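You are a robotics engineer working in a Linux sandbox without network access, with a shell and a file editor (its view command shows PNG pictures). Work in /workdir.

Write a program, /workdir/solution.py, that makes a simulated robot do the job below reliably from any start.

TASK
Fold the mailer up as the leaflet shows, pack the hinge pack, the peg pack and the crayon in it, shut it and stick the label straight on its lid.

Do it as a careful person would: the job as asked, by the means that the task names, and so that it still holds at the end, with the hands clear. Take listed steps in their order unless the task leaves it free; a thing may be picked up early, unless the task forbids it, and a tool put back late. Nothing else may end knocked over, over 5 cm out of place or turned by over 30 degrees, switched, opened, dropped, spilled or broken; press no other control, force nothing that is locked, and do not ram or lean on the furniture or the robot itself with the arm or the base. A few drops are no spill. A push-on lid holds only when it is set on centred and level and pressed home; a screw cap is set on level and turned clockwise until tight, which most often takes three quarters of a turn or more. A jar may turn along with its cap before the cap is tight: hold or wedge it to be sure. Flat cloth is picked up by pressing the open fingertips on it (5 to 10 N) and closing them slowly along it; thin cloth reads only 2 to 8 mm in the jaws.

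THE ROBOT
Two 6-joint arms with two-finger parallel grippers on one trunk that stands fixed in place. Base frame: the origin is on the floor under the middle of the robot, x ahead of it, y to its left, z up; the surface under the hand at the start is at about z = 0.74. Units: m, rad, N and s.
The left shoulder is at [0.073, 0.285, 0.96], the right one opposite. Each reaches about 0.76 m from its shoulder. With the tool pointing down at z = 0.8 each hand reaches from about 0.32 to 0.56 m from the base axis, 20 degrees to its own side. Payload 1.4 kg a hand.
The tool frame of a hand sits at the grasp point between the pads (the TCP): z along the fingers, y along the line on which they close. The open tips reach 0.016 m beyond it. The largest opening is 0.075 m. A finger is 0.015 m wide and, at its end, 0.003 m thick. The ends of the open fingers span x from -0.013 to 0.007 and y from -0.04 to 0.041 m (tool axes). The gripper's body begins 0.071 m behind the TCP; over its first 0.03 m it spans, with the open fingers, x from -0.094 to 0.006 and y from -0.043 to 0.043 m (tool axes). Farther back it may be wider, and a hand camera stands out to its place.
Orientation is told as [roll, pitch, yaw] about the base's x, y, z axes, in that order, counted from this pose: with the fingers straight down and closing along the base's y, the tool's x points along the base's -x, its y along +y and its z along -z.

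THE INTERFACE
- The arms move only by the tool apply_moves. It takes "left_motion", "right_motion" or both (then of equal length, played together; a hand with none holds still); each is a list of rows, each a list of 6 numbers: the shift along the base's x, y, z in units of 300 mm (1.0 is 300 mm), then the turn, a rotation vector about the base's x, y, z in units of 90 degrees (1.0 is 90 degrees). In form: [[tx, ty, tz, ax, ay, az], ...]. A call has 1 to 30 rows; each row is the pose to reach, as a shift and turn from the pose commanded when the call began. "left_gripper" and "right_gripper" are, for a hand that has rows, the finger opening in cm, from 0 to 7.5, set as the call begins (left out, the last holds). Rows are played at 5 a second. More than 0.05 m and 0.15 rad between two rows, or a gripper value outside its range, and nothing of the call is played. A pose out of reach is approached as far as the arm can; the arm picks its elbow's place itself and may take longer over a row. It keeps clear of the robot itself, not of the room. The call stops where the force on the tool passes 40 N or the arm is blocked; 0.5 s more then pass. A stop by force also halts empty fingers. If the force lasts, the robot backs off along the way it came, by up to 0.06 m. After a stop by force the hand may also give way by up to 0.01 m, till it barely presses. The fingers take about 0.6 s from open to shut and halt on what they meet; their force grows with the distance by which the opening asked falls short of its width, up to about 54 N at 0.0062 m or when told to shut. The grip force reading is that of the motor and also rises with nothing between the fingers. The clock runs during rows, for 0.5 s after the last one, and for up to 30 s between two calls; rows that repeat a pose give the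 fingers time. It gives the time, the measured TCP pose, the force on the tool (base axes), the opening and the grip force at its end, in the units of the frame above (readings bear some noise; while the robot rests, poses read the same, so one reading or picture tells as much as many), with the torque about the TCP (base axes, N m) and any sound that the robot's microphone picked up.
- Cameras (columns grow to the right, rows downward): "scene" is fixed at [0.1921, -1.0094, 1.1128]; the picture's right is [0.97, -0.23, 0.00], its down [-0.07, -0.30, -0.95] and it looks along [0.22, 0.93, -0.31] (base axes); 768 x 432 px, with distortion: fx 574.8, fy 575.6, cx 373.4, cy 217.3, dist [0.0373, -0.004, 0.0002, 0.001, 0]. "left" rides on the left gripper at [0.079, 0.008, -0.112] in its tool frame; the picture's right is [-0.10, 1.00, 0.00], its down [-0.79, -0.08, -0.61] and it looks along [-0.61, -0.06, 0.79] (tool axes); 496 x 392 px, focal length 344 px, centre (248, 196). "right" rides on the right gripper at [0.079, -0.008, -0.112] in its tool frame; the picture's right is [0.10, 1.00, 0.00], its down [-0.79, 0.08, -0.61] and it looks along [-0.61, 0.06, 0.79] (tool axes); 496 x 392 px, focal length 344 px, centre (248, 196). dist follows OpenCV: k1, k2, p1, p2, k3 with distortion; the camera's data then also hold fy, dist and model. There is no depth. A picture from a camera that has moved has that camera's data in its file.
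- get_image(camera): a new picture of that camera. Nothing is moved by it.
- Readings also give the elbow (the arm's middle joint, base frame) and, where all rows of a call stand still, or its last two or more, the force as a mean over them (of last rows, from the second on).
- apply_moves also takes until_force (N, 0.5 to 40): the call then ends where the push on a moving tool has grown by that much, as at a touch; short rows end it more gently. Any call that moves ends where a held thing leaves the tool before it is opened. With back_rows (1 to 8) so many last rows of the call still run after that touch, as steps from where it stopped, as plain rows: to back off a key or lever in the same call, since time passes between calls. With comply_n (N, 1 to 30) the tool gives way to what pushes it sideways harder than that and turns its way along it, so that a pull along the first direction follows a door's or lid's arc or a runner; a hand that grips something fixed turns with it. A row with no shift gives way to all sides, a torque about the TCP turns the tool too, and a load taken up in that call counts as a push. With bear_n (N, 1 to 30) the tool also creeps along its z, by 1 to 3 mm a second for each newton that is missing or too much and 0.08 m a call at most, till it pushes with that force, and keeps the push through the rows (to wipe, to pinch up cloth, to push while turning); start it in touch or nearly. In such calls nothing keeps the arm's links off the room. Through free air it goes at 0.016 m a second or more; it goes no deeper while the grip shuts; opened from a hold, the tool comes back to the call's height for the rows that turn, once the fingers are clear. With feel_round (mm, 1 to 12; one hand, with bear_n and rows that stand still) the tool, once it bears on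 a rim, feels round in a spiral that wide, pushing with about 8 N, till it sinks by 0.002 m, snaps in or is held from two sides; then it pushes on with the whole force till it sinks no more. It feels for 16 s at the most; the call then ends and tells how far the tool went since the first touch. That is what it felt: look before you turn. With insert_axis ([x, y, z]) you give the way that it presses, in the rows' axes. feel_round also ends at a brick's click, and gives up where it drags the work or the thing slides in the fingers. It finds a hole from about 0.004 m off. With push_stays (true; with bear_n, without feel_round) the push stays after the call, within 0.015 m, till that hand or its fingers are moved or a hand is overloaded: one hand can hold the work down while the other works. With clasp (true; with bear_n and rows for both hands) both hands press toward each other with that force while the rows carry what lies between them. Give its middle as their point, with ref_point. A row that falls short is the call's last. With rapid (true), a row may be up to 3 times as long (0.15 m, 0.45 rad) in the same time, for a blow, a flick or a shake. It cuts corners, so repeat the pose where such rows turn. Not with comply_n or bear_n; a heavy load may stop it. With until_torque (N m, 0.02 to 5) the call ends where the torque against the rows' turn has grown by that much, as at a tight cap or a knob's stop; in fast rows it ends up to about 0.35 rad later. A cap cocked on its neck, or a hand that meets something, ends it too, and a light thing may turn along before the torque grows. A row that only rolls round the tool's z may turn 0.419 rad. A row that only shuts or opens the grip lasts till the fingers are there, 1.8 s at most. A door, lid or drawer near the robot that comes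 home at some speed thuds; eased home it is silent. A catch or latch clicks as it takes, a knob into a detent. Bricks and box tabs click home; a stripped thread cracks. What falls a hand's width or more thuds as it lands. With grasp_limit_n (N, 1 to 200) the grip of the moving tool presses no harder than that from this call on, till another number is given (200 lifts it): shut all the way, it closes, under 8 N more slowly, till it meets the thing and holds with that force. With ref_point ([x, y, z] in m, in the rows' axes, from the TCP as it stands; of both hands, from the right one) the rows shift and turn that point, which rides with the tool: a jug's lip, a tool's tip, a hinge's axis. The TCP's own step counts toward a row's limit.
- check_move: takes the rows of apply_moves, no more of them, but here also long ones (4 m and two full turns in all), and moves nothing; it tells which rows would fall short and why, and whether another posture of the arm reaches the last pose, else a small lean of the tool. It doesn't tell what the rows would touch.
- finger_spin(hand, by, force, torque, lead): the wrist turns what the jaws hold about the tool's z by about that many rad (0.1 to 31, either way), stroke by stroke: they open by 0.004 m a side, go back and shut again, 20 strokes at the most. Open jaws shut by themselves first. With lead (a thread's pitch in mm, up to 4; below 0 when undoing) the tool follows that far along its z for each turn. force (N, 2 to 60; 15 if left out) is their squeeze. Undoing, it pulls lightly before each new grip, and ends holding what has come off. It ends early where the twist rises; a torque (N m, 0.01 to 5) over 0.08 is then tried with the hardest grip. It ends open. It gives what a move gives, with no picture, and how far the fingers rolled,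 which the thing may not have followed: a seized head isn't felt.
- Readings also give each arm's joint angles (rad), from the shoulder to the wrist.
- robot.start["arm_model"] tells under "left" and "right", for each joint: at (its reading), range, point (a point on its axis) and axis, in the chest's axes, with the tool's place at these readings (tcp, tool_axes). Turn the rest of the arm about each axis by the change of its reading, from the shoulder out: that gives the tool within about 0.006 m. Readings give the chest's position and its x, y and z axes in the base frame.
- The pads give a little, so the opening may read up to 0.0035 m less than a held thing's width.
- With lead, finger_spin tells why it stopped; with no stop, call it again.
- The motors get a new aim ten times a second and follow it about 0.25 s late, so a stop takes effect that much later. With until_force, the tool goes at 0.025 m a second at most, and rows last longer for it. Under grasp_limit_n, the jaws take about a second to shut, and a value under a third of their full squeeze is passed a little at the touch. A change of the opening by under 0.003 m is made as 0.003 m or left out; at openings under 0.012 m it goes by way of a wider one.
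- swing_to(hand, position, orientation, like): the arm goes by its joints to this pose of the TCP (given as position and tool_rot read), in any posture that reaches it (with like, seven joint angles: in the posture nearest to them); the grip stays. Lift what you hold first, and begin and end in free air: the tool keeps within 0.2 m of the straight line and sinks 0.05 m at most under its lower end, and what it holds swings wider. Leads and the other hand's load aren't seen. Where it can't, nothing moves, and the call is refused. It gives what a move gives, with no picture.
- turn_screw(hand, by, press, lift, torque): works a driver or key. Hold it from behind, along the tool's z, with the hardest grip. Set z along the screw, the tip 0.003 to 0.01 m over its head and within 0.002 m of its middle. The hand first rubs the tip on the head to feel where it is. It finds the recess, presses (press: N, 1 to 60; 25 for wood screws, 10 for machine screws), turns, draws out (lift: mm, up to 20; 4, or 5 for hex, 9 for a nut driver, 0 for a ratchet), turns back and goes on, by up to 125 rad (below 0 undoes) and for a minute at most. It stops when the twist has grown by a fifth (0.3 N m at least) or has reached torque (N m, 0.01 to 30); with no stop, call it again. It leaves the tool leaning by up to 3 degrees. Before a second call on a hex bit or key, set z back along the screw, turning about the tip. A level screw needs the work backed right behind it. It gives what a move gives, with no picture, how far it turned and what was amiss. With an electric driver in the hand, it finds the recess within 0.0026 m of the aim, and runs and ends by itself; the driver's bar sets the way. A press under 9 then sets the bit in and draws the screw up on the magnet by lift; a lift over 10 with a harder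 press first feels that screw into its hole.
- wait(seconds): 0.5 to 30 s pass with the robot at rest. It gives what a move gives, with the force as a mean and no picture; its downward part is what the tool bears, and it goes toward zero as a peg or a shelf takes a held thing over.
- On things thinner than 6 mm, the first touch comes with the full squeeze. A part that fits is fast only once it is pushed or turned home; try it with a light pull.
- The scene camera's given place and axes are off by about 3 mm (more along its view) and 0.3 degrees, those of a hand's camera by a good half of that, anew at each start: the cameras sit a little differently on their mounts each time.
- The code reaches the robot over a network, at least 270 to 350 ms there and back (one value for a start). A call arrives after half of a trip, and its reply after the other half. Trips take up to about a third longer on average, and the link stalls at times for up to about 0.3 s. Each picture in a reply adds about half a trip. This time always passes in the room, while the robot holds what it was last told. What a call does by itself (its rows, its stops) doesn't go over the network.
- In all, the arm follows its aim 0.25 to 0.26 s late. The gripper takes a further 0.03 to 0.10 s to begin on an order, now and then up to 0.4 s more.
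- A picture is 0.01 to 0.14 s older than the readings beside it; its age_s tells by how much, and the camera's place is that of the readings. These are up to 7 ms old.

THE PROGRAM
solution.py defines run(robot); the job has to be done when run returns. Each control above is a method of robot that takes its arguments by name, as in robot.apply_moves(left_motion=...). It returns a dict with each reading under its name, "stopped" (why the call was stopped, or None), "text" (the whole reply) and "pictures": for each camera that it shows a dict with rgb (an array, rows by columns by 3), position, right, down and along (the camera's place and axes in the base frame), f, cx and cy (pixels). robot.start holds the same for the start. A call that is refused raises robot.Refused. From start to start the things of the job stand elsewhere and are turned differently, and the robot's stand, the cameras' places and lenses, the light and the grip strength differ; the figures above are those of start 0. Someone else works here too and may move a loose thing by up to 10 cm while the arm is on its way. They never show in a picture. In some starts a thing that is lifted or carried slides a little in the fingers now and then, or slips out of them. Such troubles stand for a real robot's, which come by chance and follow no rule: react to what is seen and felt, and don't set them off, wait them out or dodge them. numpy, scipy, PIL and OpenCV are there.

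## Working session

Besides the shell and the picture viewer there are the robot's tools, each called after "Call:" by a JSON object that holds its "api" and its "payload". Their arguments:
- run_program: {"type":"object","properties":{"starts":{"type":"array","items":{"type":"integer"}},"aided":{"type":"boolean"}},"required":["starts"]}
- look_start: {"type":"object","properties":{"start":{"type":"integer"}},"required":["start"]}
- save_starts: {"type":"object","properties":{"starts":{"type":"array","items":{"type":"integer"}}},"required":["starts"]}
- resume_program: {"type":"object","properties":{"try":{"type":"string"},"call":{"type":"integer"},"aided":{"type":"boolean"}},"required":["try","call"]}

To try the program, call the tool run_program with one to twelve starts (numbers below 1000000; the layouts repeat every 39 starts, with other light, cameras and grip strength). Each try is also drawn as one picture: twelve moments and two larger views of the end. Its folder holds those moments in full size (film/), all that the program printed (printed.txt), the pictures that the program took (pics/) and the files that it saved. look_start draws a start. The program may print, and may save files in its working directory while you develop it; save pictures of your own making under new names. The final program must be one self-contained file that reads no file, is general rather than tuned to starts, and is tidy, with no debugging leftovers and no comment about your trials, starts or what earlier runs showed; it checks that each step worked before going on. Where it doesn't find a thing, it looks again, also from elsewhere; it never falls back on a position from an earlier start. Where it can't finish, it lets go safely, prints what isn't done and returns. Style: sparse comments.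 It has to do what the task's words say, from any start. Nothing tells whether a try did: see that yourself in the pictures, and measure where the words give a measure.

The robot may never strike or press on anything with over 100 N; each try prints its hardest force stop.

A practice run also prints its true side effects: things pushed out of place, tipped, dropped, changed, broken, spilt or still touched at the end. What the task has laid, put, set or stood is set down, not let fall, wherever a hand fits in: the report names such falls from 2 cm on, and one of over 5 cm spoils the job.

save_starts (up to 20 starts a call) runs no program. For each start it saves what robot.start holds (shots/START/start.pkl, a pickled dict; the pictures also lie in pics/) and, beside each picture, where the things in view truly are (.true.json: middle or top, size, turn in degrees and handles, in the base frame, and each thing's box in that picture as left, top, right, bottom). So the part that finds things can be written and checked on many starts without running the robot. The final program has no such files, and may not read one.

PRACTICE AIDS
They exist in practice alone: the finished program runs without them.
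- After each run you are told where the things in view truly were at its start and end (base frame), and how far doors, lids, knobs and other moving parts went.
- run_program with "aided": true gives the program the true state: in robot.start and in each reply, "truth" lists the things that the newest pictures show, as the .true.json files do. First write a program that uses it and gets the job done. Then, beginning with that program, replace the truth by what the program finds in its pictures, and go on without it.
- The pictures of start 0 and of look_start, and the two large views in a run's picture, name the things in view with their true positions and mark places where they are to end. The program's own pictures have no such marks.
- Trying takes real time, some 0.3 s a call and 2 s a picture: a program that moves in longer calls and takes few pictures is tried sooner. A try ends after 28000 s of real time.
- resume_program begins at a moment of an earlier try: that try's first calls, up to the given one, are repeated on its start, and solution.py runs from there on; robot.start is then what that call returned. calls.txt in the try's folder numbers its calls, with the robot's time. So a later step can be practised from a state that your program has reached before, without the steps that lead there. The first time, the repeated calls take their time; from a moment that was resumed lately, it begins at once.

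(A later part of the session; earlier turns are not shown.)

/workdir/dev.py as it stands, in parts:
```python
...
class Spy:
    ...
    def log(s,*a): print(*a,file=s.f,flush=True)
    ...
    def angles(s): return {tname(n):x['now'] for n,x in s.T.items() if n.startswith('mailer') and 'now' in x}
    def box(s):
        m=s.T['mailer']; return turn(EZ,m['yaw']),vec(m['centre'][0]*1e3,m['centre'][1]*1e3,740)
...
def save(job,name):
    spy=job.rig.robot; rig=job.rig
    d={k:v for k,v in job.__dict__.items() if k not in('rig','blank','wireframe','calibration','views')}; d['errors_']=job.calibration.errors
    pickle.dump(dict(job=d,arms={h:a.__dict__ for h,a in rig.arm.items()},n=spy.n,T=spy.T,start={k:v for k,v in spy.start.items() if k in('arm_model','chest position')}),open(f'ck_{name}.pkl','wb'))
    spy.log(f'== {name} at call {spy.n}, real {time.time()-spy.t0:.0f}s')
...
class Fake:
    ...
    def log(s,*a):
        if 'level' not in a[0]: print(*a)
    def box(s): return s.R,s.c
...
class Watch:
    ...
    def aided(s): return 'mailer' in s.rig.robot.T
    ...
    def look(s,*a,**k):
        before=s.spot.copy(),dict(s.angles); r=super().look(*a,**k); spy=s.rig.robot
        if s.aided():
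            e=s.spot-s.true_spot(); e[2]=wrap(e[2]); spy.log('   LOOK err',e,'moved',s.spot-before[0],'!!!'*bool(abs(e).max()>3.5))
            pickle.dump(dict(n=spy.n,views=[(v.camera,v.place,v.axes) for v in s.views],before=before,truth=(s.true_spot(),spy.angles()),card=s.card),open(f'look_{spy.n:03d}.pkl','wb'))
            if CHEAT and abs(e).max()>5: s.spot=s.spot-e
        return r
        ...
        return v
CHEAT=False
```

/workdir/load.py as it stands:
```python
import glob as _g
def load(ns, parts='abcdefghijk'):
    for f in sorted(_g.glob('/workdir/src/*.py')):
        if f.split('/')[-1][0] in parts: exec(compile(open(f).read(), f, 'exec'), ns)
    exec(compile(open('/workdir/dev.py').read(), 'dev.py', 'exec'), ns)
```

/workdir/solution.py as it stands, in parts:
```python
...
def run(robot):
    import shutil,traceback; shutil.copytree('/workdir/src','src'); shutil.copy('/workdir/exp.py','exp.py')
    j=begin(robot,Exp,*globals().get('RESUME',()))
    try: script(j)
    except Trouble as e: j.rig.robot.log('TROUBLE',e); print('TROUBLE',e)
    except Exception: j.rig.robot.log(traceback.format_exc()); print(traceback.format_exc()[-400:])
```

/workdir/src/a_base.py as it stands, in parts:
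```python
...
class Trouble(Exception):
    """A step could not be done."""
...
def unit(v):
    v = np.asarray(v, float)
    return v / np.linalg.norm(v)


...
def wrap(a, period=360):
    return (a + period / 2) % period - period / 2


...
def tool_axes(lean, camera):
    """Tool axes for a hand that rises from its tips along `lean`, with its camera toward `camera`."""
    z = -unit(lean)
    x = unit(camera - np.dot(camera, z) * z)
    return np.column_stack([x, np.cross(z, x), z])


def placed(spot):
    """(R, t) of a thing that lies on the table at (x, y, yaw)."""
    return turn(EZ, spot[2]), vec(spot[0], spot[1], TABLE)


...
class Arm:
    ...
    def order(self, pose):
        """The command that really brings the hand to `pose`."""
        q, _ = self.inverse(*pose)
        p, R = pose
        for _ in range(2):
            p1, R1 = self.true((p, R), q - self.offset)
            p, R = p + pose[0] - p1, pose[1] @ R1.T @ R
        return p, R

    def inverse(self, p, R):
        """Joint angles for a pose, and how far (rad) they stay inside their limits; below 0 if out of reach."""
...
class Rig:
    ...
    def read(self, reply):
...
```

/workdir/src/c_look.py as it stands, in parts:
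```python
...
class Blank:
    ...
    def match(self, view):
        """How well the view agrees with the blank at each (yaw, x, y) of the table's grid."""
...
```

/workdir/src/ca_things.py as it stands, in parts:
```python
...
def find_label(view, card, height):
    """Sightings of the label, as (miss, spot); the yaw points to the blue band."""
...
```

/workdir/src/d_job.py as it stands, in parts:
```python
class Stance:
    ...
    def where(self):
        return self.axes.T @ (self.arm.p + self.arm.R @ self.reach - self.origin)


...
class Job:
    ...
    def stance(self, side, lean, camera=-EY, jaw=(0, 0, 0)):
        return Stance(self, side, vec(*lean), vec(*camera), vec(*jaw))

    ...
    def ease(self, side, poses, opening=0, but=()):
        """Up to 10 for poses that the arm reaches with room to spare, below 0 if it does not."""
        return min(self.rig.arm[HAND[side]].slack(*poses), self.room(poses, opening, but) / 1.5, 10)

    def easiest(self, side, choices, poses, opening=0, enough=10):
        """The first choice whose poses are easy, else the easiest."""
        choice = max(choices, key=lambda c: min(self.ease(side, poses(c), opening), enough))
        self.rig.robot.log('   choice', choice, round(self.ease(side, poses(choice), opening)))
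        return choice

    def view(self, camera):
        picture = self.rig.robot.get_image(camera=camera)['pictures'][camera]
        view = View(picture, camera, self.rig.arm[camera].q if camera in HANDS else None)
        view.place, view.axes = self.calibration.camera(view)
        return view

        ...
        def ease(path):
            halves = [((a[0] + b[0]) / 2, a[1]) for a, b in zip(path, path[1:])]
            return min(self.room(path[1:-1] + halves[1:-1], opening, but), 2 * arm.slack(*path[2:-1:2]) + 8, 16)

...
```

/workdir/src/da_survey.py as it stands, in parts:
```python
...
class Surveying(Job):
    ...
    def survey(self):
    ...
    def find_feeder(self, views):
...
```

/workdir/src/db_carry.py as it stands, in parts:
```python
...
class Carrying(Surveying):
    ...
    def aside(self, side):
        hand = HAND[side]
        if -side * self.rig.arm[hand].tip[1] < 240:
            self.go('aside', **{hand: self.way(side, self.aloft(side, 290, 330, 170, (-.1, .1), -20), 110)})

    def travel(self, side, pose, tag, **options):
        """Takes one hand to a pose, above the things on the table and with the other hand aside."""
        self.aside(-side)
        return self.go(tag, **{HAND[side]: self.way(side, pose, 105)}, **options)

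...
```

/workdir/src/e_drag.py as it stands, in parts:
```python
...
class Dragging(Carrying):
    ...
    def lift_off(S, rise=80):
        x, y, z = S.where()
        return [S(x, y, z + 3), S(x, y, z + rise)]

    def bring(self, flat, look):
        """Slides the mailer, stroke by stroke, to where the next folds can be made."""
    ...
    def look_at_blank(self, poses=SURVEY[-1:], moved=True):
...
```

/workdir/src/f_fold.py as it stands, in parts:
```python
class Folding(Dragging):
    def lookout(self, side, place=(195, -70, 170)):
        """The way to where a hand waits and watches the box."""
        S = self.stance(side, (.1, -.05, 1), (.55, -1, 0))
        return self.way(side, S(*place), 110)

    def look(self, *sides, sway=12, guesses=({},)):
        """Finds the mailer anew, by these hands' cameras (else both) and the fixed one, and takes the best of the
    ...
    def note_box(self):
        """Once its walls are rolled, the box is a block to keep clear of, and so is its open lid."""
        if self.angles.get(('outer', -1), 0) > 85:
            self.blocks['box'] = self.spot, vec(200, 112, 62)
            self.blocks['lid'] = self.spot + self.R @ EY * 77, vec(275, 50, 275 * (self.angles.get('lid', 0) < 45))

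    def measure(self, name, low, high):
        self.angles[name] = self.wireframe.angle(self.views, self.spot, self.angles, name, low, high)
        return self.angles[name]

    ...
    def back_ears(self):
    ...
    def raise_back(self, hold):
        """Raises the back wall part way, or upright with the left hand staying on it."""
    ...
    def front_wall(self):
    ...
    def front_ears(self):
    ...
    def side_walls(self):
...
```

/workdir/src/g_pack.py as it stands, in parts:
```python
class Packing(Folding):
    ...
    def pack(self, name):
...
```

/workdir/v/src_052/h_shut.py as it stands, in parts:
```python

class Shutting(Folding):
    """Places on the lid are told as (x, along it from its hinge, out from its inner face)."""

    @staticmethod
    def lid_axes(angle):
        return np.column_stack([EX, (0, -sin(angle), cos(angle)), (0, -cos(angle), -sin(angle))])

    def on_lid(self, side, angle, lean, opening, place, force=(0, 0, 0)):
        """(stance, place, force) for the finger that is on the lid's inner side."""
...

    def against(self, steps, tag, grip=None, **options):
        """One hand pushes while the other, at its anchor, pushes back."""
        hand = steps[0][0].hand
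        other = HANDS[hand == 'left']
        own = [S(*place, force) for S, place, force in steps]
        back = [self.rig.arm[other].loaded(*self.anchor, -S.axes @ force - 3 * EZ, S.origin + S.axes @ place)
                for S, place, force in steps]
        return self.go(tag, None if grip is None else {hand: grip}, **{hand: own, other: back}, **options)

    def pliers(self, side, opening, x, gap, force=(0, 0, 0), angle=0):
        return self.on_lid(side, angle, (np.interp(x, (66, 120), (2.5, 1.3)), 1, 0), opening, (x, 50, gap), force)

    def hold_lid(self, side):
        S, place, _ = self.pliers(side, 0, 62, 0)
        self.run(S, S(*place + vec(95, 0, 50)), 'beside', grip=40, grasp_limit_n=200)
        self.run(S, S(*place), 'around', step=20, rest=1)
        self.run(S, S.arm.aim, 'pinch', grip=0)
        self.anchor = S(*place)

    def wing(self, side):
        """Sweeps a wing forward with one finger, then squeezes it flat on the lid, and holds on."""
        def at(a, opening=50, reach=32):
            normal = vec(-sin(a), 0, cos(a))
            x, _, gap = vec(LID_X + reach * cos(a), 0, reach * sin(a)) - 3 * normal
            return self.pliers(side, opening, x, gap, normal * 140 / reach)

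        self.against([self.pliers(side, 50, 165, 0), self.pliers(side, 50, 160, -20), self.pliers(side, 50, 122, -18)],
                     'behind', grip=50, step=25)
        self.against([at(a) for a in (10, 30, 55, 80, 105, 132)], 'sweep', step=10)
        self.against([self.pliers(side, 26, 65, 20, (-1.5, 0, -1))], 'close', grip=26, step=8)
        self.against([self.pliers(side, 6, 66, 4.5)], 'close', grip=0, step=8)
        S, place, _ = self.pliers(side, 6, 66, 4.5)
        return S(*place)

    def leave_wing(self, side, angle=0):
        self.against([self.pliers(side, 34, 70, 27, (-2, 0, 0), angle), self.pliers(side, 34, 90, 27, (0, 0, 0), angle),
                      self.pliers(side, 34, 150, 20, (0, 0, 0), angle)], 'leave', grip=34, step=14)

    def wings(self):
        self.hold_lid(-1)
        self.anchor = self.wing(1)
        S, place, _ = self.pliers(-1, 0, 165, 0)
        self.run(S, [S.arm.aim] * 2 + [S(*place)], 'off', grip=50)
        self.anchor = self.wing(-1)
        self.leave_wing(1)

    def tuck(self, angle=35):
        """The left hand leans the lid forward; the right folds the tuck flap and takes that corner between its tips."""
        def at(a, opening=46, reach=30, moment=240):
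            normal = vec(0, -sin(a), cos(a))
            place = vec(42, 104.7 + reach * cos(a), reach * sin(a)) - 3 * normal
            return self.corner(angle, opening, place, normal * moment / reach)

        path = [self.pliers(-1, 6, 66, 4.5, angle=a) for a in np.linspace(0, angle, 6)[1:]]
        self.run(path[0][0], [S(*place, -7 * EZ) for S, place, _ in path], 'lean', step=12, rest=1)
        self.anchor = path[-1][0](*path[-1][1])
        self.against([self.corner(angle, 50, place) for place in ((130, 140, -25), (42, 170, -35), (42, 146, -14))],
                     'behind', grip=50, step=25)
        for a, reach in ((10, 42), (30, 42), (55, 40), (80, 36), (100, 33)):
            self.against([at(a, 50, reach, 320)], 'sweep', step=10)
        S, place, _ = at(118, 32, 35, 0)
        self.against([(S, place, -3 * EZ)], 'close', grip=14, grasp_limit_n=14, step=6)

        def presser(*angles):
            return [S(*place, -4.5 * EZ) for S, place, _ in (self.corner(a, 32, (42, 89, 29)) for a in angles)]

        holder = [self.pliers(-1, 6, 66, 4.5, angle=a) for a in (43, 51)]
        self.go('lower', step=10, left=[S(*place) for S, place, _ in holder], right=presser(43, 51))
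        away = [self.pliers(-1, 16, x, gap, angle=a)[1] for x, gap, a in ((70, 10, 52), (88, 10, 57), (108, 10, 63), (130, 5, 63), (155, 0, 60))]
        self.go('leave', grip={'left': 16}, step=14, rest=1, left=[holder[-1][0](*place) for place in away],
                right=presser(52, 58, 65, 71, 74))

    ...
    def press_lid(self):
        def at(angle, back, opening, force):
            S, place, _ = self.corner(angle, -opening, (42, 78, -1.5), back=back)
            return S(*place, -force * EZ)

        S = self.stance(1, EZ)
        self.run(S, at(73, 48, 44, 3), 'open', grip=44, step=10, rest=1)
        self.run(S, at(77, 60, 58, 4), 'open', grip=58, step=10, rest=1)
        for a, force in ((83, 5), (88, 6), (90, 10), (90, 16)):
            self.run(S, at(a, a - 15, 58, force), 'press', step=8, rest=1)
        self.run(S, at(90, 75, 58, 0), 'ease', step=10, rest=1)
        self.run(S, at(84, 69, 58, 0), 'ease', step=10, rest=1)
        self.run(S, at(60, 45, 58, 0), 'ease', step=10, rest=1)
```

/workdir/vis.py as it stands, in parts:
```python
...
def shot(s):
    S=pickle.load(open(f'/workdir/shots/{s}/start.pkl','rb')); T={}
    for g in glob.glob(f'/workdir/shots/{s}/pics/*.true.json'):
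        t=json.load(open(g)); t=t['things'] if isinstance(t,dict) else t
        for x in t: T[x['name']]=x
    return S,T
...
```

```bash
cd /workdir && python - <<'E'
p='src/h_shut.py'; s=open(p).read()
s=s.replace("class Shutting(Folding):","class Shutting(Packing):")
a=s.index("    def against("); b=s.index("    def pliers(")
s=s[:a]+s[b:]
a=s.index("    def hold_lid("); b=s.index("    def tuck(")
s=s[:a]+'''    def hold_lid(self, side):
        for _ in range(3):
            S, place, _ = self.pliers(side, 0, 62, 0)
            self.run(S, self.way(side, S(*place + vec(95, 0, 50)), 110), 'beside', grip=40, grasp_limit_n=200)
            self.run(S, S(*place), 'around', step=20, rest=1)
            self.run(S, S.arm.aim, 'pinch', grip=0)
            S.arm.anchor = S(*place)
            if 1 < S.arm.width < 6:
                return
            self.run(S, [S.arm.aim] * 2 + [S(*place + 100 * EX)], 'off', grip=40)
            self.look()
        raise Trouble('the lid could not be taken hold of')

    def wing(self, side):
        """Sweeps a wing forward with one finger, then squeezes it flat on the lid, and holds on."""
        def at(a, opening=50, reach=32):
            normal = vec(-sin(a), 0, cos(a))
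            x, _, gap = vec(LID_X + reach * cos(a), 0, reach * sin(a)) - 3 * normal
            return self.pliers(side, opening, x, gap, normal * 140 / reach)

        for _ in range(3):
            S, place, _ = self.pliers(side, 50, 165, 0)
            if S.where()[2] > 140:
                self.run(S, self.way(side, S(*place), 110), 'beside', grip=50, grasp_limit_n=200)
            self.against([self.pliers(side, 50, 165, 0), self.pliers(side, 50, 160, -20), self.pliers(side, 50, 122, -18)],
                         'behind', grip=50, step=25)
            self.against([at(a) for a in (10, 30, 55, 80, 105, 132)], 'sweep', step=10)
            self.against([self.pliers(side, 26, 65, 20, (-1.5, 0, -1))], 'close', grip=26, step=8)
            self.against([self.pliers(side, 6, 66, 4.5)], 'close', grip=0, step=8)
            S, place, _ = self.pliers(side, 6, 66, 4.5)
            S.arm.anchor, self.angles['wing', side] = S(*place), 172
            if 4.2 < S.arm.width < 14:
                return
            self.leave_wing(side)
        raise Trouble('a wing of the lid would not fold')

    def leave_wing(self, side):
        self.against([self.pliers(side, 34, 70, 27, (-2, 0, 0)), self.pliers(side, 34, 90, 27), self.pliers(side, 34, 150, 20)],
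                     'leave', grip=34, step=14)
        self.angles['wing', side] = 103

    def wings(self):
        self.hold_lid(-1)
        self.wing(1)
        S, place, _ = self.pliers(-1, 0, 165, 0)
        self.run(S, [S.arm.aim] * 2 + [S(*place)], 'off', grip=50)
        self.wing(-1)
        self.leave_wing(1)

'''+s[b:]
s=s.replace("        self.anchor = path[-1][0](*path[-1][1])\n","        path[-1][0].arm.anchor = path[-1][0](*path[-1][1])\n")
s=s.replace("((70, 10, 52), (88, 10, 57), (108, 10, 63), (130, 5, 63), (155, 0, 60))]","((70, 10, 52), (88, 10, 57), (108, 10, 63), (122, 5, 60))]")
s=s.replace("left=[holder[-1][0](*place) for place in away],","left=[holder[-1][0](*place) for place in away] + [self.stance(-1, (1.5, -.4, 1), EX)(135, 15, 100)],")
a=s.index("        for a, force in ((83, 5)")
s=s[:a]+'''        self.run(S, [at(a, a - 15, 58, force) for a, force in ((83, 5), (88, 6), (90, 10))], 'press', step=5, rest=3)
        self.run(S, [at(a, a - 15, 58, 0) for a in (90, 84, 60)], 'ease', step=10)

    def shut(self):
        self.wings()
        self.look(1)
        self.tuck()
        self.press_lid()
        del self.blocks['lid']
        self.angles.update({('wing', -1): 103, 'back': 91})
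        self.look(sway=20, guesses=[{'lid': 91, 'tuck': 88}, {'lid': 78, 'tuck': 98}, {'lid': 62, 'tuck': 65}, {'lid': 45, 'tuck': 65}])
        if self.measure('lid', 20, 95) < 86:
            raise Trouble('the lid would not stay shut')
'''
open(p,'w').write(s)

open('src/i_label.py','w').write('''

LID_TOP, LID_MIDDLE, BITE = 59.5, 2.5, 12


class Labelling(Shutting):
    """A way to hold the label is (the pads' lean from upright, the hand's turn between them, the camera's side)."""

    @staticmethod
    def pinching(tip, out, way, gap=0):
        """The pose with the tips at `tip`, for a hand that comes from the side `out`."""
        lean, swing, camera = way
        across, up = np.cross(EZ, out), out * sin(lean) + EZ * cos(lean)
        normal, axis = np.cross(up, across), up * cos(swing) + across * sin(swing)
        R = tool_axes(axis, camera * np.cross(axis, normal))
        return tip + normal * gap - R @ TIP, R

    def peeling(self, way):
        """Poses before the label's free end, at it, and pulled away from the feeder."""
        R, t = placed(self.blocks['label'][0])
        out = -R @ EX
        end = t + FEEDER[2] * EZ + out * LABEL[0] / 2
        return [self.pinching(end + out * u + EZ * z, out, way) for u, z in ((45, 50), (20, 8), (-BITE, 0), (35, 82))]

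    def laying(self, way, slope, length=81, aside=0, rise=0, gap=0):
        """The pose in which the label, at this slope, has its far end in place on the lid."""
        tip = vec(-aside, LID_MIDDLE + LABEL[0] / 2 - length * cos(slope), LID_TOP + length * sin(slope) + rise)
        return self.pinching(self.t + self.R @ tip, -self.R @ EY, way, gap)

    def sight_label(self):
        """Looks closely at the label on its feeder. False if it is not there."""
        R, t = placed(self.blocks['label'][0])
        toward = unit((self.rig.arm['right'].points[0] - t) * vec(1, 1, 0))

        def watching(back, z, lean):
            R = tool_axes(EZ + lean * toward, toward)
            return t + toward * back + z * EZ - R @ TIP, R

        choices = [(back, z, lean) for back in (50, 80, 110) for z in (150, 175) for lean in (0, .15, .3, .5)]
        self.travel(1, watching(*self.easiest(1, choices, lambda c: [watching(*c)], 75, 5)), 'over', grip={'right': 75}, rest=2)
        found = min(find_label(self.view('right'), self.card['right'], FEEDER[2]), key=lambda s: s[0], default=[9])
        if found[0] < 2:
            self.blocks['label'] = found[1], LABEL + FEEDER * EZ
        return found[0] < 2

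    def peel(self):
        arm = self.rig.arm['right']
        if not self.sight_label():
            self.find_feeder([])
            self.sight_label()
        ways = [(lean, swing, camera) for lean in (55, 48, 62, 42) for swing in (0, -25, 25, -50, 50) for camera in (-1, 1)]
        way = max(ways, key=lambda w: self.ease(1, self.peeling(w) + [self.laying(w, a) for a in (7, 97 - w[0])], 20, ['label', 'feeder', 'box']))
        before, near, pinch, away = self.peeling(way)
        self.rig.robot.log('   way', way, self.ease(1, self.peeling(way) + [self.laying(way, a) for a in (7, 97 - way[0])], 20, ['label', 'feeder', 'box']))
        self.go('near', {'right': 20}, right=self.way(1, before, 125) + [near], grasp_limit_n=200, rest=1)
        self.go('in', right=(pinch[0] + near[0] - arm.p, pinch[1]), step=10, rest=1)
        self.go('pinch', {'right': 0}, rest=2)
        miss = placed(self.blocks['label'][0])[0].T @ (arm.tip - pinch[0] - pinch[1] @ TIP)
        self.go('pull', right=away, step=6, rest=1)
        return way, LABEL[0] - BITE + 3 - miss[0], miss[1]

    def lay(self, way, length, aside):
        arm, slope = self.rig.arm['right'], 97 - way[0]
        S = self.stance(-1, (.7, 0, 1), EX)
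        hover = self.laying(way, slope, length, aside, 8)
        self.go('carry', right=self.way(1, hover, 145), rest=1)
        self.view('left'), self.view('scene')
        lag = (hover[0] - arm.p) * vec(1, 1, 0)

        def at(a, **options):
            p, R = self.laying(way, a, length - (slope - a) / 25, aside, **options)
            return p + lag, R

        self.go('touch', {'left': 0}, right=at(slope, rise=8), left=S(90, 25, 130), rest=1)
        self.go('arc', right=[at(slope, rise=-1)] + [at(a) for a in np.linspace(slope, 7, 6)[1:]], step=3.5, rest=1)
        self.run(S, [S(0, 28, 80), S(0, 28, 62), S(0, 28, 59, -4 * EZ)], 'press', step=15, rest=1)
        p, R = at(7, gap=5)
        self.go('open', {'right': 10}, right=(p, R), rest=2)
        self.go('away', right=[(p + self.R @ step, R) for step in ((0, -30, 4), (0, -45, 40))], step=6)
        self.go('off', left=self.lift_off(S, 50), right=(p + self.R @ vec(120, -45, 60), R))

    def smooth(self):
        """Presses the label on, from its far end to its near one."""
        S = self.stance(-1, (0, -.25, 1))
        self.aside(1)
        self.run(S, self.way(-1, S(0, 40, 85), 100), 'over', grip=34)
        for y in (40, 21, 2, -17, -36):
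            self.run(S, [S(0, y, 70), S(0, y, 61), S(0, y, 59, -7 * EZ), S(0, y, 59, -7 * EZ), S(0, y, 61), S(0, y, 72)], 'dab', step=12)

    def label(self):
        self.lay(*self.peel())
        self.look()
        self.smooth()
        self.look()
''')
E
cat > /tmp/l.py <<'E'
exec(open('/workdir/vis.py').read())
F=Fake(25,(400,0,-90)); j=Labelling(F); j.spot=vec(400,0,-90); F.log=lambda *a:0
out=[]
for s in range(39):
    S,T=shot(s); L=T['label']; best_=[]
    c=np.array(L['centre'])*1e3; yaw=L['yaw']+90
    j.blocks['label']=(vec(c[0],c[1],yaw),LABEL+FEEDER*EZ)
    ways = [(lean, swing, camera) for lean in (55, 48, 62, 42) for swing in (0, -25, 25, -50, 50) for camera in (-1, 1)]
    e=lambda w: j.ease(1, j.peeling(w) + [j.laying(w, a) for a in (7, 97 - w[0])], 20, ['label', 'feeder', 'box'])
    w=max(ways,key=e); out.append(f"{s}:({c[0]:.0f},{c[1]:.0f},{wrap(yaw):.0f}){w}={e(w):.0f}".replace(' ',''))
print(*out)
E
time python /tmp/l.py
```

```text
0:(534,-447,-31)(55,0,-1)=10 1:(405,-357,16)(62,25,1)=8 2:(551,-255,-32)(55,0,-1)=10 3:(515,-369,-6)(55,0,-1)=10 4:(642,-385,-26)(55,0,-1)=10 5:(434,-289,8)(48,-25,-1)=10 6:(315,-430,-1)(55,25,1)=4 7:(568,-381,-16)(55,0,-1)=10 8:(362,-424,-19)(48,-25,-1)=10 9:(596,-441,22)(62,-25,-1)=9 10:(530,-419,-23)(55,0,-1)=10 11:(530,-344,-30)(55,0,-1)=10 12:(554,-290,-5)(55,0,-1)=10 13:(436,-292,24)(62,25,1)=8 14:(419,-262,4)(55,-25,-1)=10 15:(338,-409,-21)(48,-25,-1)=10 16:(365,-317,-30)(55,0,-1)=10 17:(458,-352,-31)(55,0,-1)=10 18:(518,-460,34)(62,-25,-1)=-9 19:(591,-207,-1)(55,0,-1)=10 20:(611,-290,32)(55,-25,-1)=10 21:(382,-409,19)(62,25,1)=8 22:(501,-175,17)(55,0,-1)=10 23:(401,-376,4)(55,50,1)=8 24:(401,-418,-8)(42,-25,-1)=10 25:(552,-335,-10)(55,0,-1)=10 26:(548,-534,30)(62,-25,-1)=-9 27:(453,-376,-11)(55,-25,-1)=10 28:(501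,-337,-28)(55,0,-1)=10 29:(387,-312,-23)(55,0,-1)=10 30:(491,-447,20)(62,25,1)=8 31:(297,-285,-21)(42,-25,-1)=2 32:(411,-436,24)(55,25,1)=4 33:(401,-271,-22)(55,0,-1)=10 34:(557,-329,6)(55,0,-1)=10 35:(473,-316,-5)(55,-25,-1)=10 36:(588,-335,-9)(55,0,-1)=10 37:(468,-290,24)(42,-25,-1)=10 38:(560,-281,-24)(55,0,-1)=10
real	0m33.797s
user	0m33.453s
sys	0m0.223s
```

```bash
cd /workdir && cat > /tmp/l.py <<'E'
exec(open('/workdir/vis.py').read())
F=Fake(25,(400,0,-90)); j=Labelling(F); j.spot=vec(400,0,-90); F.log=lambda *a:0
sw=range(-70,71,10); ch=lambda e:'#' if e>=8 else '+' if e>=3 else '.'
def table(f): return ' | '.join(' '.join(''.join(ch(f((l,s,c))) for s in sw) for l in (42,55,65)) for c in(-1,1))
for spot in ((400,0,-90),(400,0,-70),(400,0,-110),(430,-40,-90)):
    j.spot=vec(*spot); print('lay',spot[2],table(lambda w:j.ease(1,[j.laying(w,a) for a in (7,97-w[0])],20)))
for s in (6,18,26,31,32,1,9,23):
    S,T=shot(s); L=T['label']
    c=np.array(L['centre'])*1e3; yaw=L['yaw']+90
    j.blocks['label']=(vec(c[0],c[1],yaw),LABEL+FEEDER*EZ)
    print(f'{s:7d}',table(lambda w:j.ease(1,j.peeling(w),20,['label'])))
E
time python /tmp/l.py
```

```text
lay -90 .....########## ....#########+. ....#######+... | ...........+++. ..........+#++. .........+.....
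lay -70 ...############ ..+############ ..++....++++.+# | ......+######## ......+######## ......###+#####
lay -110 ......########. ......#######+. ......####+.+.. | ............... ............... ...............
lay -90 ....########### ....#########+. ....#######.... | .........++#### .........+##### ........++.....
      6 ++............. ............... ............... | ......+..+##... ..........##... ...............
     18 ............... ............... ...+........... | #########...... .########...... ..#######......
     26 ............... ............... .++............ | ########....... ########....... .#######.......
     31 ..+#++......... ...+........... ............... | ............... ............... ...............
     32 ............... ............... ............... | ..+#######..... ...#######..... ....######.....
      1 ##++..+........ ##............. #.............. | +...+#######... ......######... ......+#####...
      9 .+++........... +###+.......... ######+........ | #########...... ##########..... +#########.....
     23 ####++++....... ###+........... +#+............ | .#++++#######.. .......######.. .......+####+..
real	0m17.261s
user	0m17.332s
sys	0m0.124s
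```

```bash
cd /workdir && cat > /tmp/l.py <<'E'
exec(open('/workdir/vis.py').read())
F=Fake(25,(400,0,-90)); j=Labelling(F); j.spot=vec(400,0,-90); F.log=lambda *a:0
sw=range(-70,71,10); ch=lambda e:'#' if e>=8 else '+' if e>=3 else '.'
def table(f,ls): return ' | '.join(' '.join(''.join(ch(f((l,s,c))) for s in sw) for l in ls) for c in(-1,1))
for spot in ((400,0,-90),(400,0,-80),(400,-30,-80)):
    j.spot=vec(*spot); print('lay',spot[2],table(lambda w:j.ease(1,[j.laying(w,a) for a in (7,97-w[0])],20),(35,48,72)))
for s in (6,18,26,31,32):
    S,T=shot(s); L=T['label']
    c=np.array(L['centre'])*1e3; yaw=L['yaw']+90
    j.blocks['label']=(vec(c[0],c[1],yaw),LABEL+FEEDER*EZ)
    print(f'{s:7d}',table(lambda w:j.ease(1,j.peeling(w),20,['label']),(25,33,75)))
A=j.rig.arm['right']; print(np.degrees(A.limits).T)
j.spot=vec(400,0,-90)
for w in((55,0,1),(55,30,1),(55,-40,-1)): print(w,[np.degrees(A.inverse(*j.laying(w,a))[0]) for a in(7,42)])
S,T=shot(26); L=T['label']; c=np.array(L['centre'])*1e3; j.blocks['label']=(vec(c[0],c[1],L['yaw']+90),LABEL+FEEDER*EZ)
for w in((55,20,1),(62,-25,-1)): print(w,[np.degrees(A.inverse(*p)[0]) for p in j.peeling(w)[1:]])
E
time python /tmp/l.py
```

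```text
lay -90 .....########## ....+#########+ ....++......... | ............... ...........++++ ...............
lay -80 ....########### ....########### ...++.......... | .........+##### ........+###### ...............
lay -80 ....########### ...############ ...#+.......... | ........+###### ........+###### ...............
      6 ###+++......... ##+............ ............... | .+.++#######... .....+++++##+.. ...............
     18 ............... ............... ............... | ########....... ########+...... ...+#####......
     26 ............... ............... ...+#.......... | #######........ #######+....... ..+#####.......
     31 ..+######+..... ..+##+++....... ............... | ............... ............... ...............
     32 ............... ............... ............... | .#########..... .+########..... .....+#+#......
[[-148.  -88.    2.  -88.    2. -118.]
 [ 173.  118.  175.   88.  178.  118.]]
(55, 0, 1) [array([ 58.2,  26.4, 139.7, -23.1, 134.1, 132.7]), array([ 55. ,  18.3, 136. , -13.7, 132.1, 129.3])]
(55, 30, 1) [array([ 40.7,  35.5, 153.3, -68.9,  94.8, 112. ]), array([ 37.9,  22.5, 150.5, -53.2,  92.4, 110.7])]
(55, -40, -1) [array([ 64.4,  98.1,   3.2, 113.6, 147.5,  15.4]), array([ 62.3,  90.3,   8.7, 113.1, 148.7,  12.1])]
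(55, 20, 1) [array([-48.4,  93.7,   1.4, 102.7,  34.6,  -8.1]), array([-45.3,  94.6,   0.9,  97.7,  33.7,  -2.6]), array([-50. ,  88.8,  -3.8, 114.3,  35. , -10.2])]
(62, -25, -1) [array([ -41.2,   39.3,  131.8,  -48.2,   51.6, -124.5]), array([ -36.3,   42.5,  128.8,  -50.3,   55.7, -121.3]), array([ -43.5,   22.8,  132.1,  -31. ,   49.6, -126.2])]
real	0m14.201s
user	0m14.189s
sys	0m0.172s
```

```bash
cd /workdir && python - <<'E'
p='src/i_label.py'; s=open(p).read()
a=s.index("    def peeling("); b=s.index("    def sight_label(")
s=s[:a]+'''    def peeling(self, way):
        """Poses before the label's free end, at it, and pulled away from the feeder."""
        R, t = placed(self.blocks['label'][0])
        out = -R @ EX
        end = t + FEEDER[2] * EZ + out * LABEL[0] / 2
        return [self.pinching(end + out * u + EZ * z, out, way) for u, z in ((35, 50), (16, 2), (-BITE, 0), (35, 82))]

    def laying(self, spot, way, slope, length=81, aside=0, rise=0, gap=0):
        """The pose in which the label, at this slope, has its far end in place on the lid."""
        R, t = placed(spot)
        tip = vec(-aside, LID_MIDDLE + LABEL[0] / 2 - length * cos(slope), LID_TOP + length * sin(slope) + rise)
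        return self.pinching(t + R @ tip, -R @ EY, way, gap)

    def label_ways(self, spot):
        """(ease, way to peel, way to lay) with the box at this spot."""
        def easiest(leans, hold, poses):
            return max([(min(self.ease(1, poses((a, *hold)), 20, ['label', 'box']), 7) - abs(a - 55) / 20, (a, *hold)) for a in leans])

        found = []
        for hold in [(swing, camera) for swing in (0, -15, 15, -30, 30, 45) for camera in (-1, 1)]:
            take = easiest((55, 65, 45, 36, 28), hold, self.peeling)
            put = easiest((55, 45), hold, lambda way: [self.laying(spot, way, a) for a in (7, 97 - way[0])])
            found.append((min(take[0], put[0]) - abs(hold[0]) / 100, take[1], put[1]))
        return max(found)

    def turn_box(self, degrees):
        """Turns the shut box with a fingertip of each hand on its lid."""
        stances = [self.stance(side, (.3, -.2, 1)) for side in HAND]

        def at(S, a, z, force=None):
            a *= S.axes[:, 0] @ self.R @ EX
            return S(68 * cos(a), 68 * sin(a), z, force and (0, 3 * np.sign(a), -force))

        self.go('over', {S.hand: 0 for S in stances}, **{S.hand: self.way(side, at(S, 0, 80), 100) for side, S in zip(HAND, stances)})
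        self.go('turn', step=5, rest=2, **{S.hand: [at(S, 0, 62)] + [at(S, a, LID_TOP, 7) for a in np.linspace(0, degrees, 5)] for S in stances})
        self.go('off', **{S.hand: self.lift_off(S, 40) for S in stances})
        self.spot = self.spot + degrees * EZ
        self.look(sway=25)

'''+s[b:]
a=s.index("        ways = [(lean, swing"); b=s.index("        self.go('in',")
s=s[:a]+'''        ease, way, put = self.label_ways(self.spot)
        before, near, pinch, away = self.peeling(way)
        self.rig.robot.log('   way', ease, way, put)
        self.go('near', {'right': 17 / sin(way[0])}, right=self.way(1, before, 125) + [near], grasp_limit_n=200, rest=1)
'''+s[b:]
s=s.replace("        return way, LABEL[0]","        return put, LABEL[0]")
s=s.replace("self.laying(way, slope, length, aside, 8)","self.laying(self.spot, way, slope, length, aside, 8)").replace("self.laying(way, a, length -","self.laying(self.spot, way, a, length -")
s=s.replace('''        self.lay(*self.peel())
''','''        for _ in range(2):
            turned = max((0, 10, 20, 30), key=lambda a: min(self.label_ways(self.spot + a * EZ)[0], 5))
            if turned:
                self.turn_box(turned + 3)
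        self.lay(*self.peel())
''')
s=s.replace('''        for _ in range(2):
            turned = max((0, 10, 20, 30), key=lambda a: min(self.label_ways(self.spot + a * EZ)[0], 5))
            if turned:
                self.turn_box(turned + 3)
''','''        for _ in range(3):
            turned = next((a for a in (0, 10, 20, 30) if self.label_ways(self.spot + a * EZ)[0] > 4), 0)
            if not turned:
                break
            self.turn_box(turned + 3)
''')
open(p,'w').write(s)
E
cat > /tmp/l.py <<'E'
exec(open('/workdir/vis.py').read())
F=Fake(25,(400,0,-90)); j=Labelling(F); j.spot=vec(400,0,-90); F.log=lambda *a:0
out=[]
for s in (1,6,8,9,13,15,18,21,23,24,26,30,31,32,37):
    S,T=shot(s); L=T['label']
    c=np.array(L['centre'])*1e3; yaw=L['yaw']+90
    j.blocks['label']=(vec(c[0],c[1],yaw),LABEL+FEEDER*EZ)
    for a in (0,10,20,30):
        e=j.label_ways(j.spot+a*EZ)
        if e[0]>4: break
    out.append(f"{s}:+{a}:{e[0]:.0f}{e[1]}{e[2][0]}".replace(' ',''))
print(*out)
E
time python /tmp/l.py
cat > exp.py <<'E'
CHEAT=True
class Exp(Watch,Labelling): pass
def script(j):
    r=j.rig.robot
    j.survey(); save(j,'survey')
    j.bring(True,j.look_at_blank); j.look_at_blank(CLOSE_LOOKS,False)
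    j.back_ears()
    if j.spot[0]<376: j.raise_back(False)
    j.bring(False,lambda:j.look(sway=25)); save(j,'B')
    j.front_wall(); j.front_ears(); j.raise_back(True); save(j,'raised')
    j.side_walls(); save(j,'box')
    for n in PACKING: j.pack(n)
    save(j,'packed')
    j.shut(); save(j,'shut')
    j.label(); save(j,'done'); j.report()
E
python - <<'E'
p='/workdir/dev.py'; s=open(p).read()
s=s.replace("spy.log('   LOOK err',e,'moved',s.spot-before[0],","spy.log('   LOOK err',e,'moved',s.spot-before[0],f'score {s.score:.2f}',")
s=s.replace("CHEAT=False\n",'''    def report(s):
        spy=s.rig.robot
        if not s.aided(): return
        R,t=spy.box(); out=[]
        for n in list(SIZES)+['label']:
            T=spy.T[n]; out.append(f"{n[:5]}({','.join(f'{v:.0f}' for v in R.T@(np.array(T['centre'])*1e3-t))}) y{wrap(T['yaw']-spy.T['mailer']['yaw'],180):.0f} t{T['tilt']}")
        spy.log('   CHECK',*out)
CHEAT=False
''')
open(p,'w').write(s)
E
cat > /tmp/d2.py <<'E'
exec(open('/workdir/vis.py').read())
import io,contextlib,re
class D(Labelling):
    dry=1
    def look(s,*sides,sway=0,guesses=({},)):
        sides=sides or tuple(HAND); s.angles.update(guesses[0]); s.rig.robot.angles=s.angles
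        s.go('look',{HAND[x]:0 for x in sides},**{HAND[x]:s.lookout(x) for x in sides}); s.note_box()
    def measure(s,n,*a): return s.angles[n]
    def view(s,c): pass
    def sight(s,*a): return True
    def sight_label(s): return True
    def seat(s,*a): super().seat(*a); s.rig.clicks+=2
    def go(s,tag='',grip=None,**k):
        if grip and tag in('pinch','close'): grip={h:w or (5 if tag=='close' else 2.5) for h,w in grip.items()}
        if tag=='grip': grip={h:s.w for h in grip}
        return super().go(tag,grip,**k)
    def run(s,S,path,tag='',grip=None,**k): return s.go(tag,None if grip is None else {S.hand:grip},**{S.hand:path},**k)
Arm.loaded=lambda s,p,R,f,pt:(p,R)
c=vec(*map(float,sys.argv[1:4])); F=Fake(25,c); j=D(F); j.spot=c; F.check=False
S,T=shot(25)
for n in SIZES: j.blocks[n]=(vec(*np.array(T[n]['centre'][:2])*1e3,T[n]['yaw']),SIZES[n])
L=T['label']; j.blocks['label']=(vec(*np.array(L['centre'][:2])*1e3,L['yaw']+90),LABEL+FEEDER*EZ)
o=io.StringIO()
try:
  with contextlib.redirect_stdout(o):
    j.look(); F.check=True; F.angles=j.angles
    j.back_ears(); j.front_wall(); j.front_ears(); j.raise_back(True); j.side_walls(); F.R,F.c=j.R,j.t
    for n in PACKING: j.w=SIZES[n][1]; j.pack(n)
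    j.shut(); j.label(); j.turn_box(20)
except Exception:
    import traceback; traceback.print_exc()
seen=set()
for l in o.getvalue().splitlines():
    w=l.split()
    if not w[0].isdigit(): continue
    bad=[x for x in w if '=' in x and '.tip' not in x and '.fin' not in x and x not in seen or re.match(r'[lr]:(-|\d$)',x)]; seen=set(w)
    if bad: print(*w[:2],*bad)
print(l)
E
time python /tmp/d2.py 390 0 -90
```

```text
1:+0:6(45,45,1)55 6:+0:6(45,45,1)55 8:+0:7(55,-30,-1)55 9:+0:7(55,-30,-1)55 13:+0:7(55,45,1)55 15:+0:7(55,-30,-1)55 18:+20:7(55,0,1)55 21:+0:6(55,30,1)55 23:+0:7(55,45,1)55 24:+0:7(55,45,1)55 26:+20:7(55,0,1)55 30:+0:4(55,-30,-1)55 31:+0:6(36,-30,-1)55 32:+10:7(55,15,1)55 37:+0:7(55,-30,-1)55
25 hold l.body/beL=7
43 fold l.body/r.body=20
83 over l:9
106 shut r.body/T=7
133 shut l.body/T=8
134 land l.body/T=7
140 centre r.body/L=7 r.body/wR=7
151 lower l.body/L=7 l.body/wL=7
161 lower l.body/L=7
171 lower r.body/L=6 r.body/T=8 r.body/wR=6
175 around l.body/wL=-1
179 sweep r.body/wR=2
180 close r.body/wR=-1
181 close r.body/wR=0
184 sweep l.body/wL=2
185 close l.body/wL=-1
186 close l.body/wL=0
227 look t544 l:31 r:21 
real	0m25.174s
user	0m25.175s
sys	0m0.085s

real	0m44.167s
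user	0m44.013s
sys	0m0.220s
```

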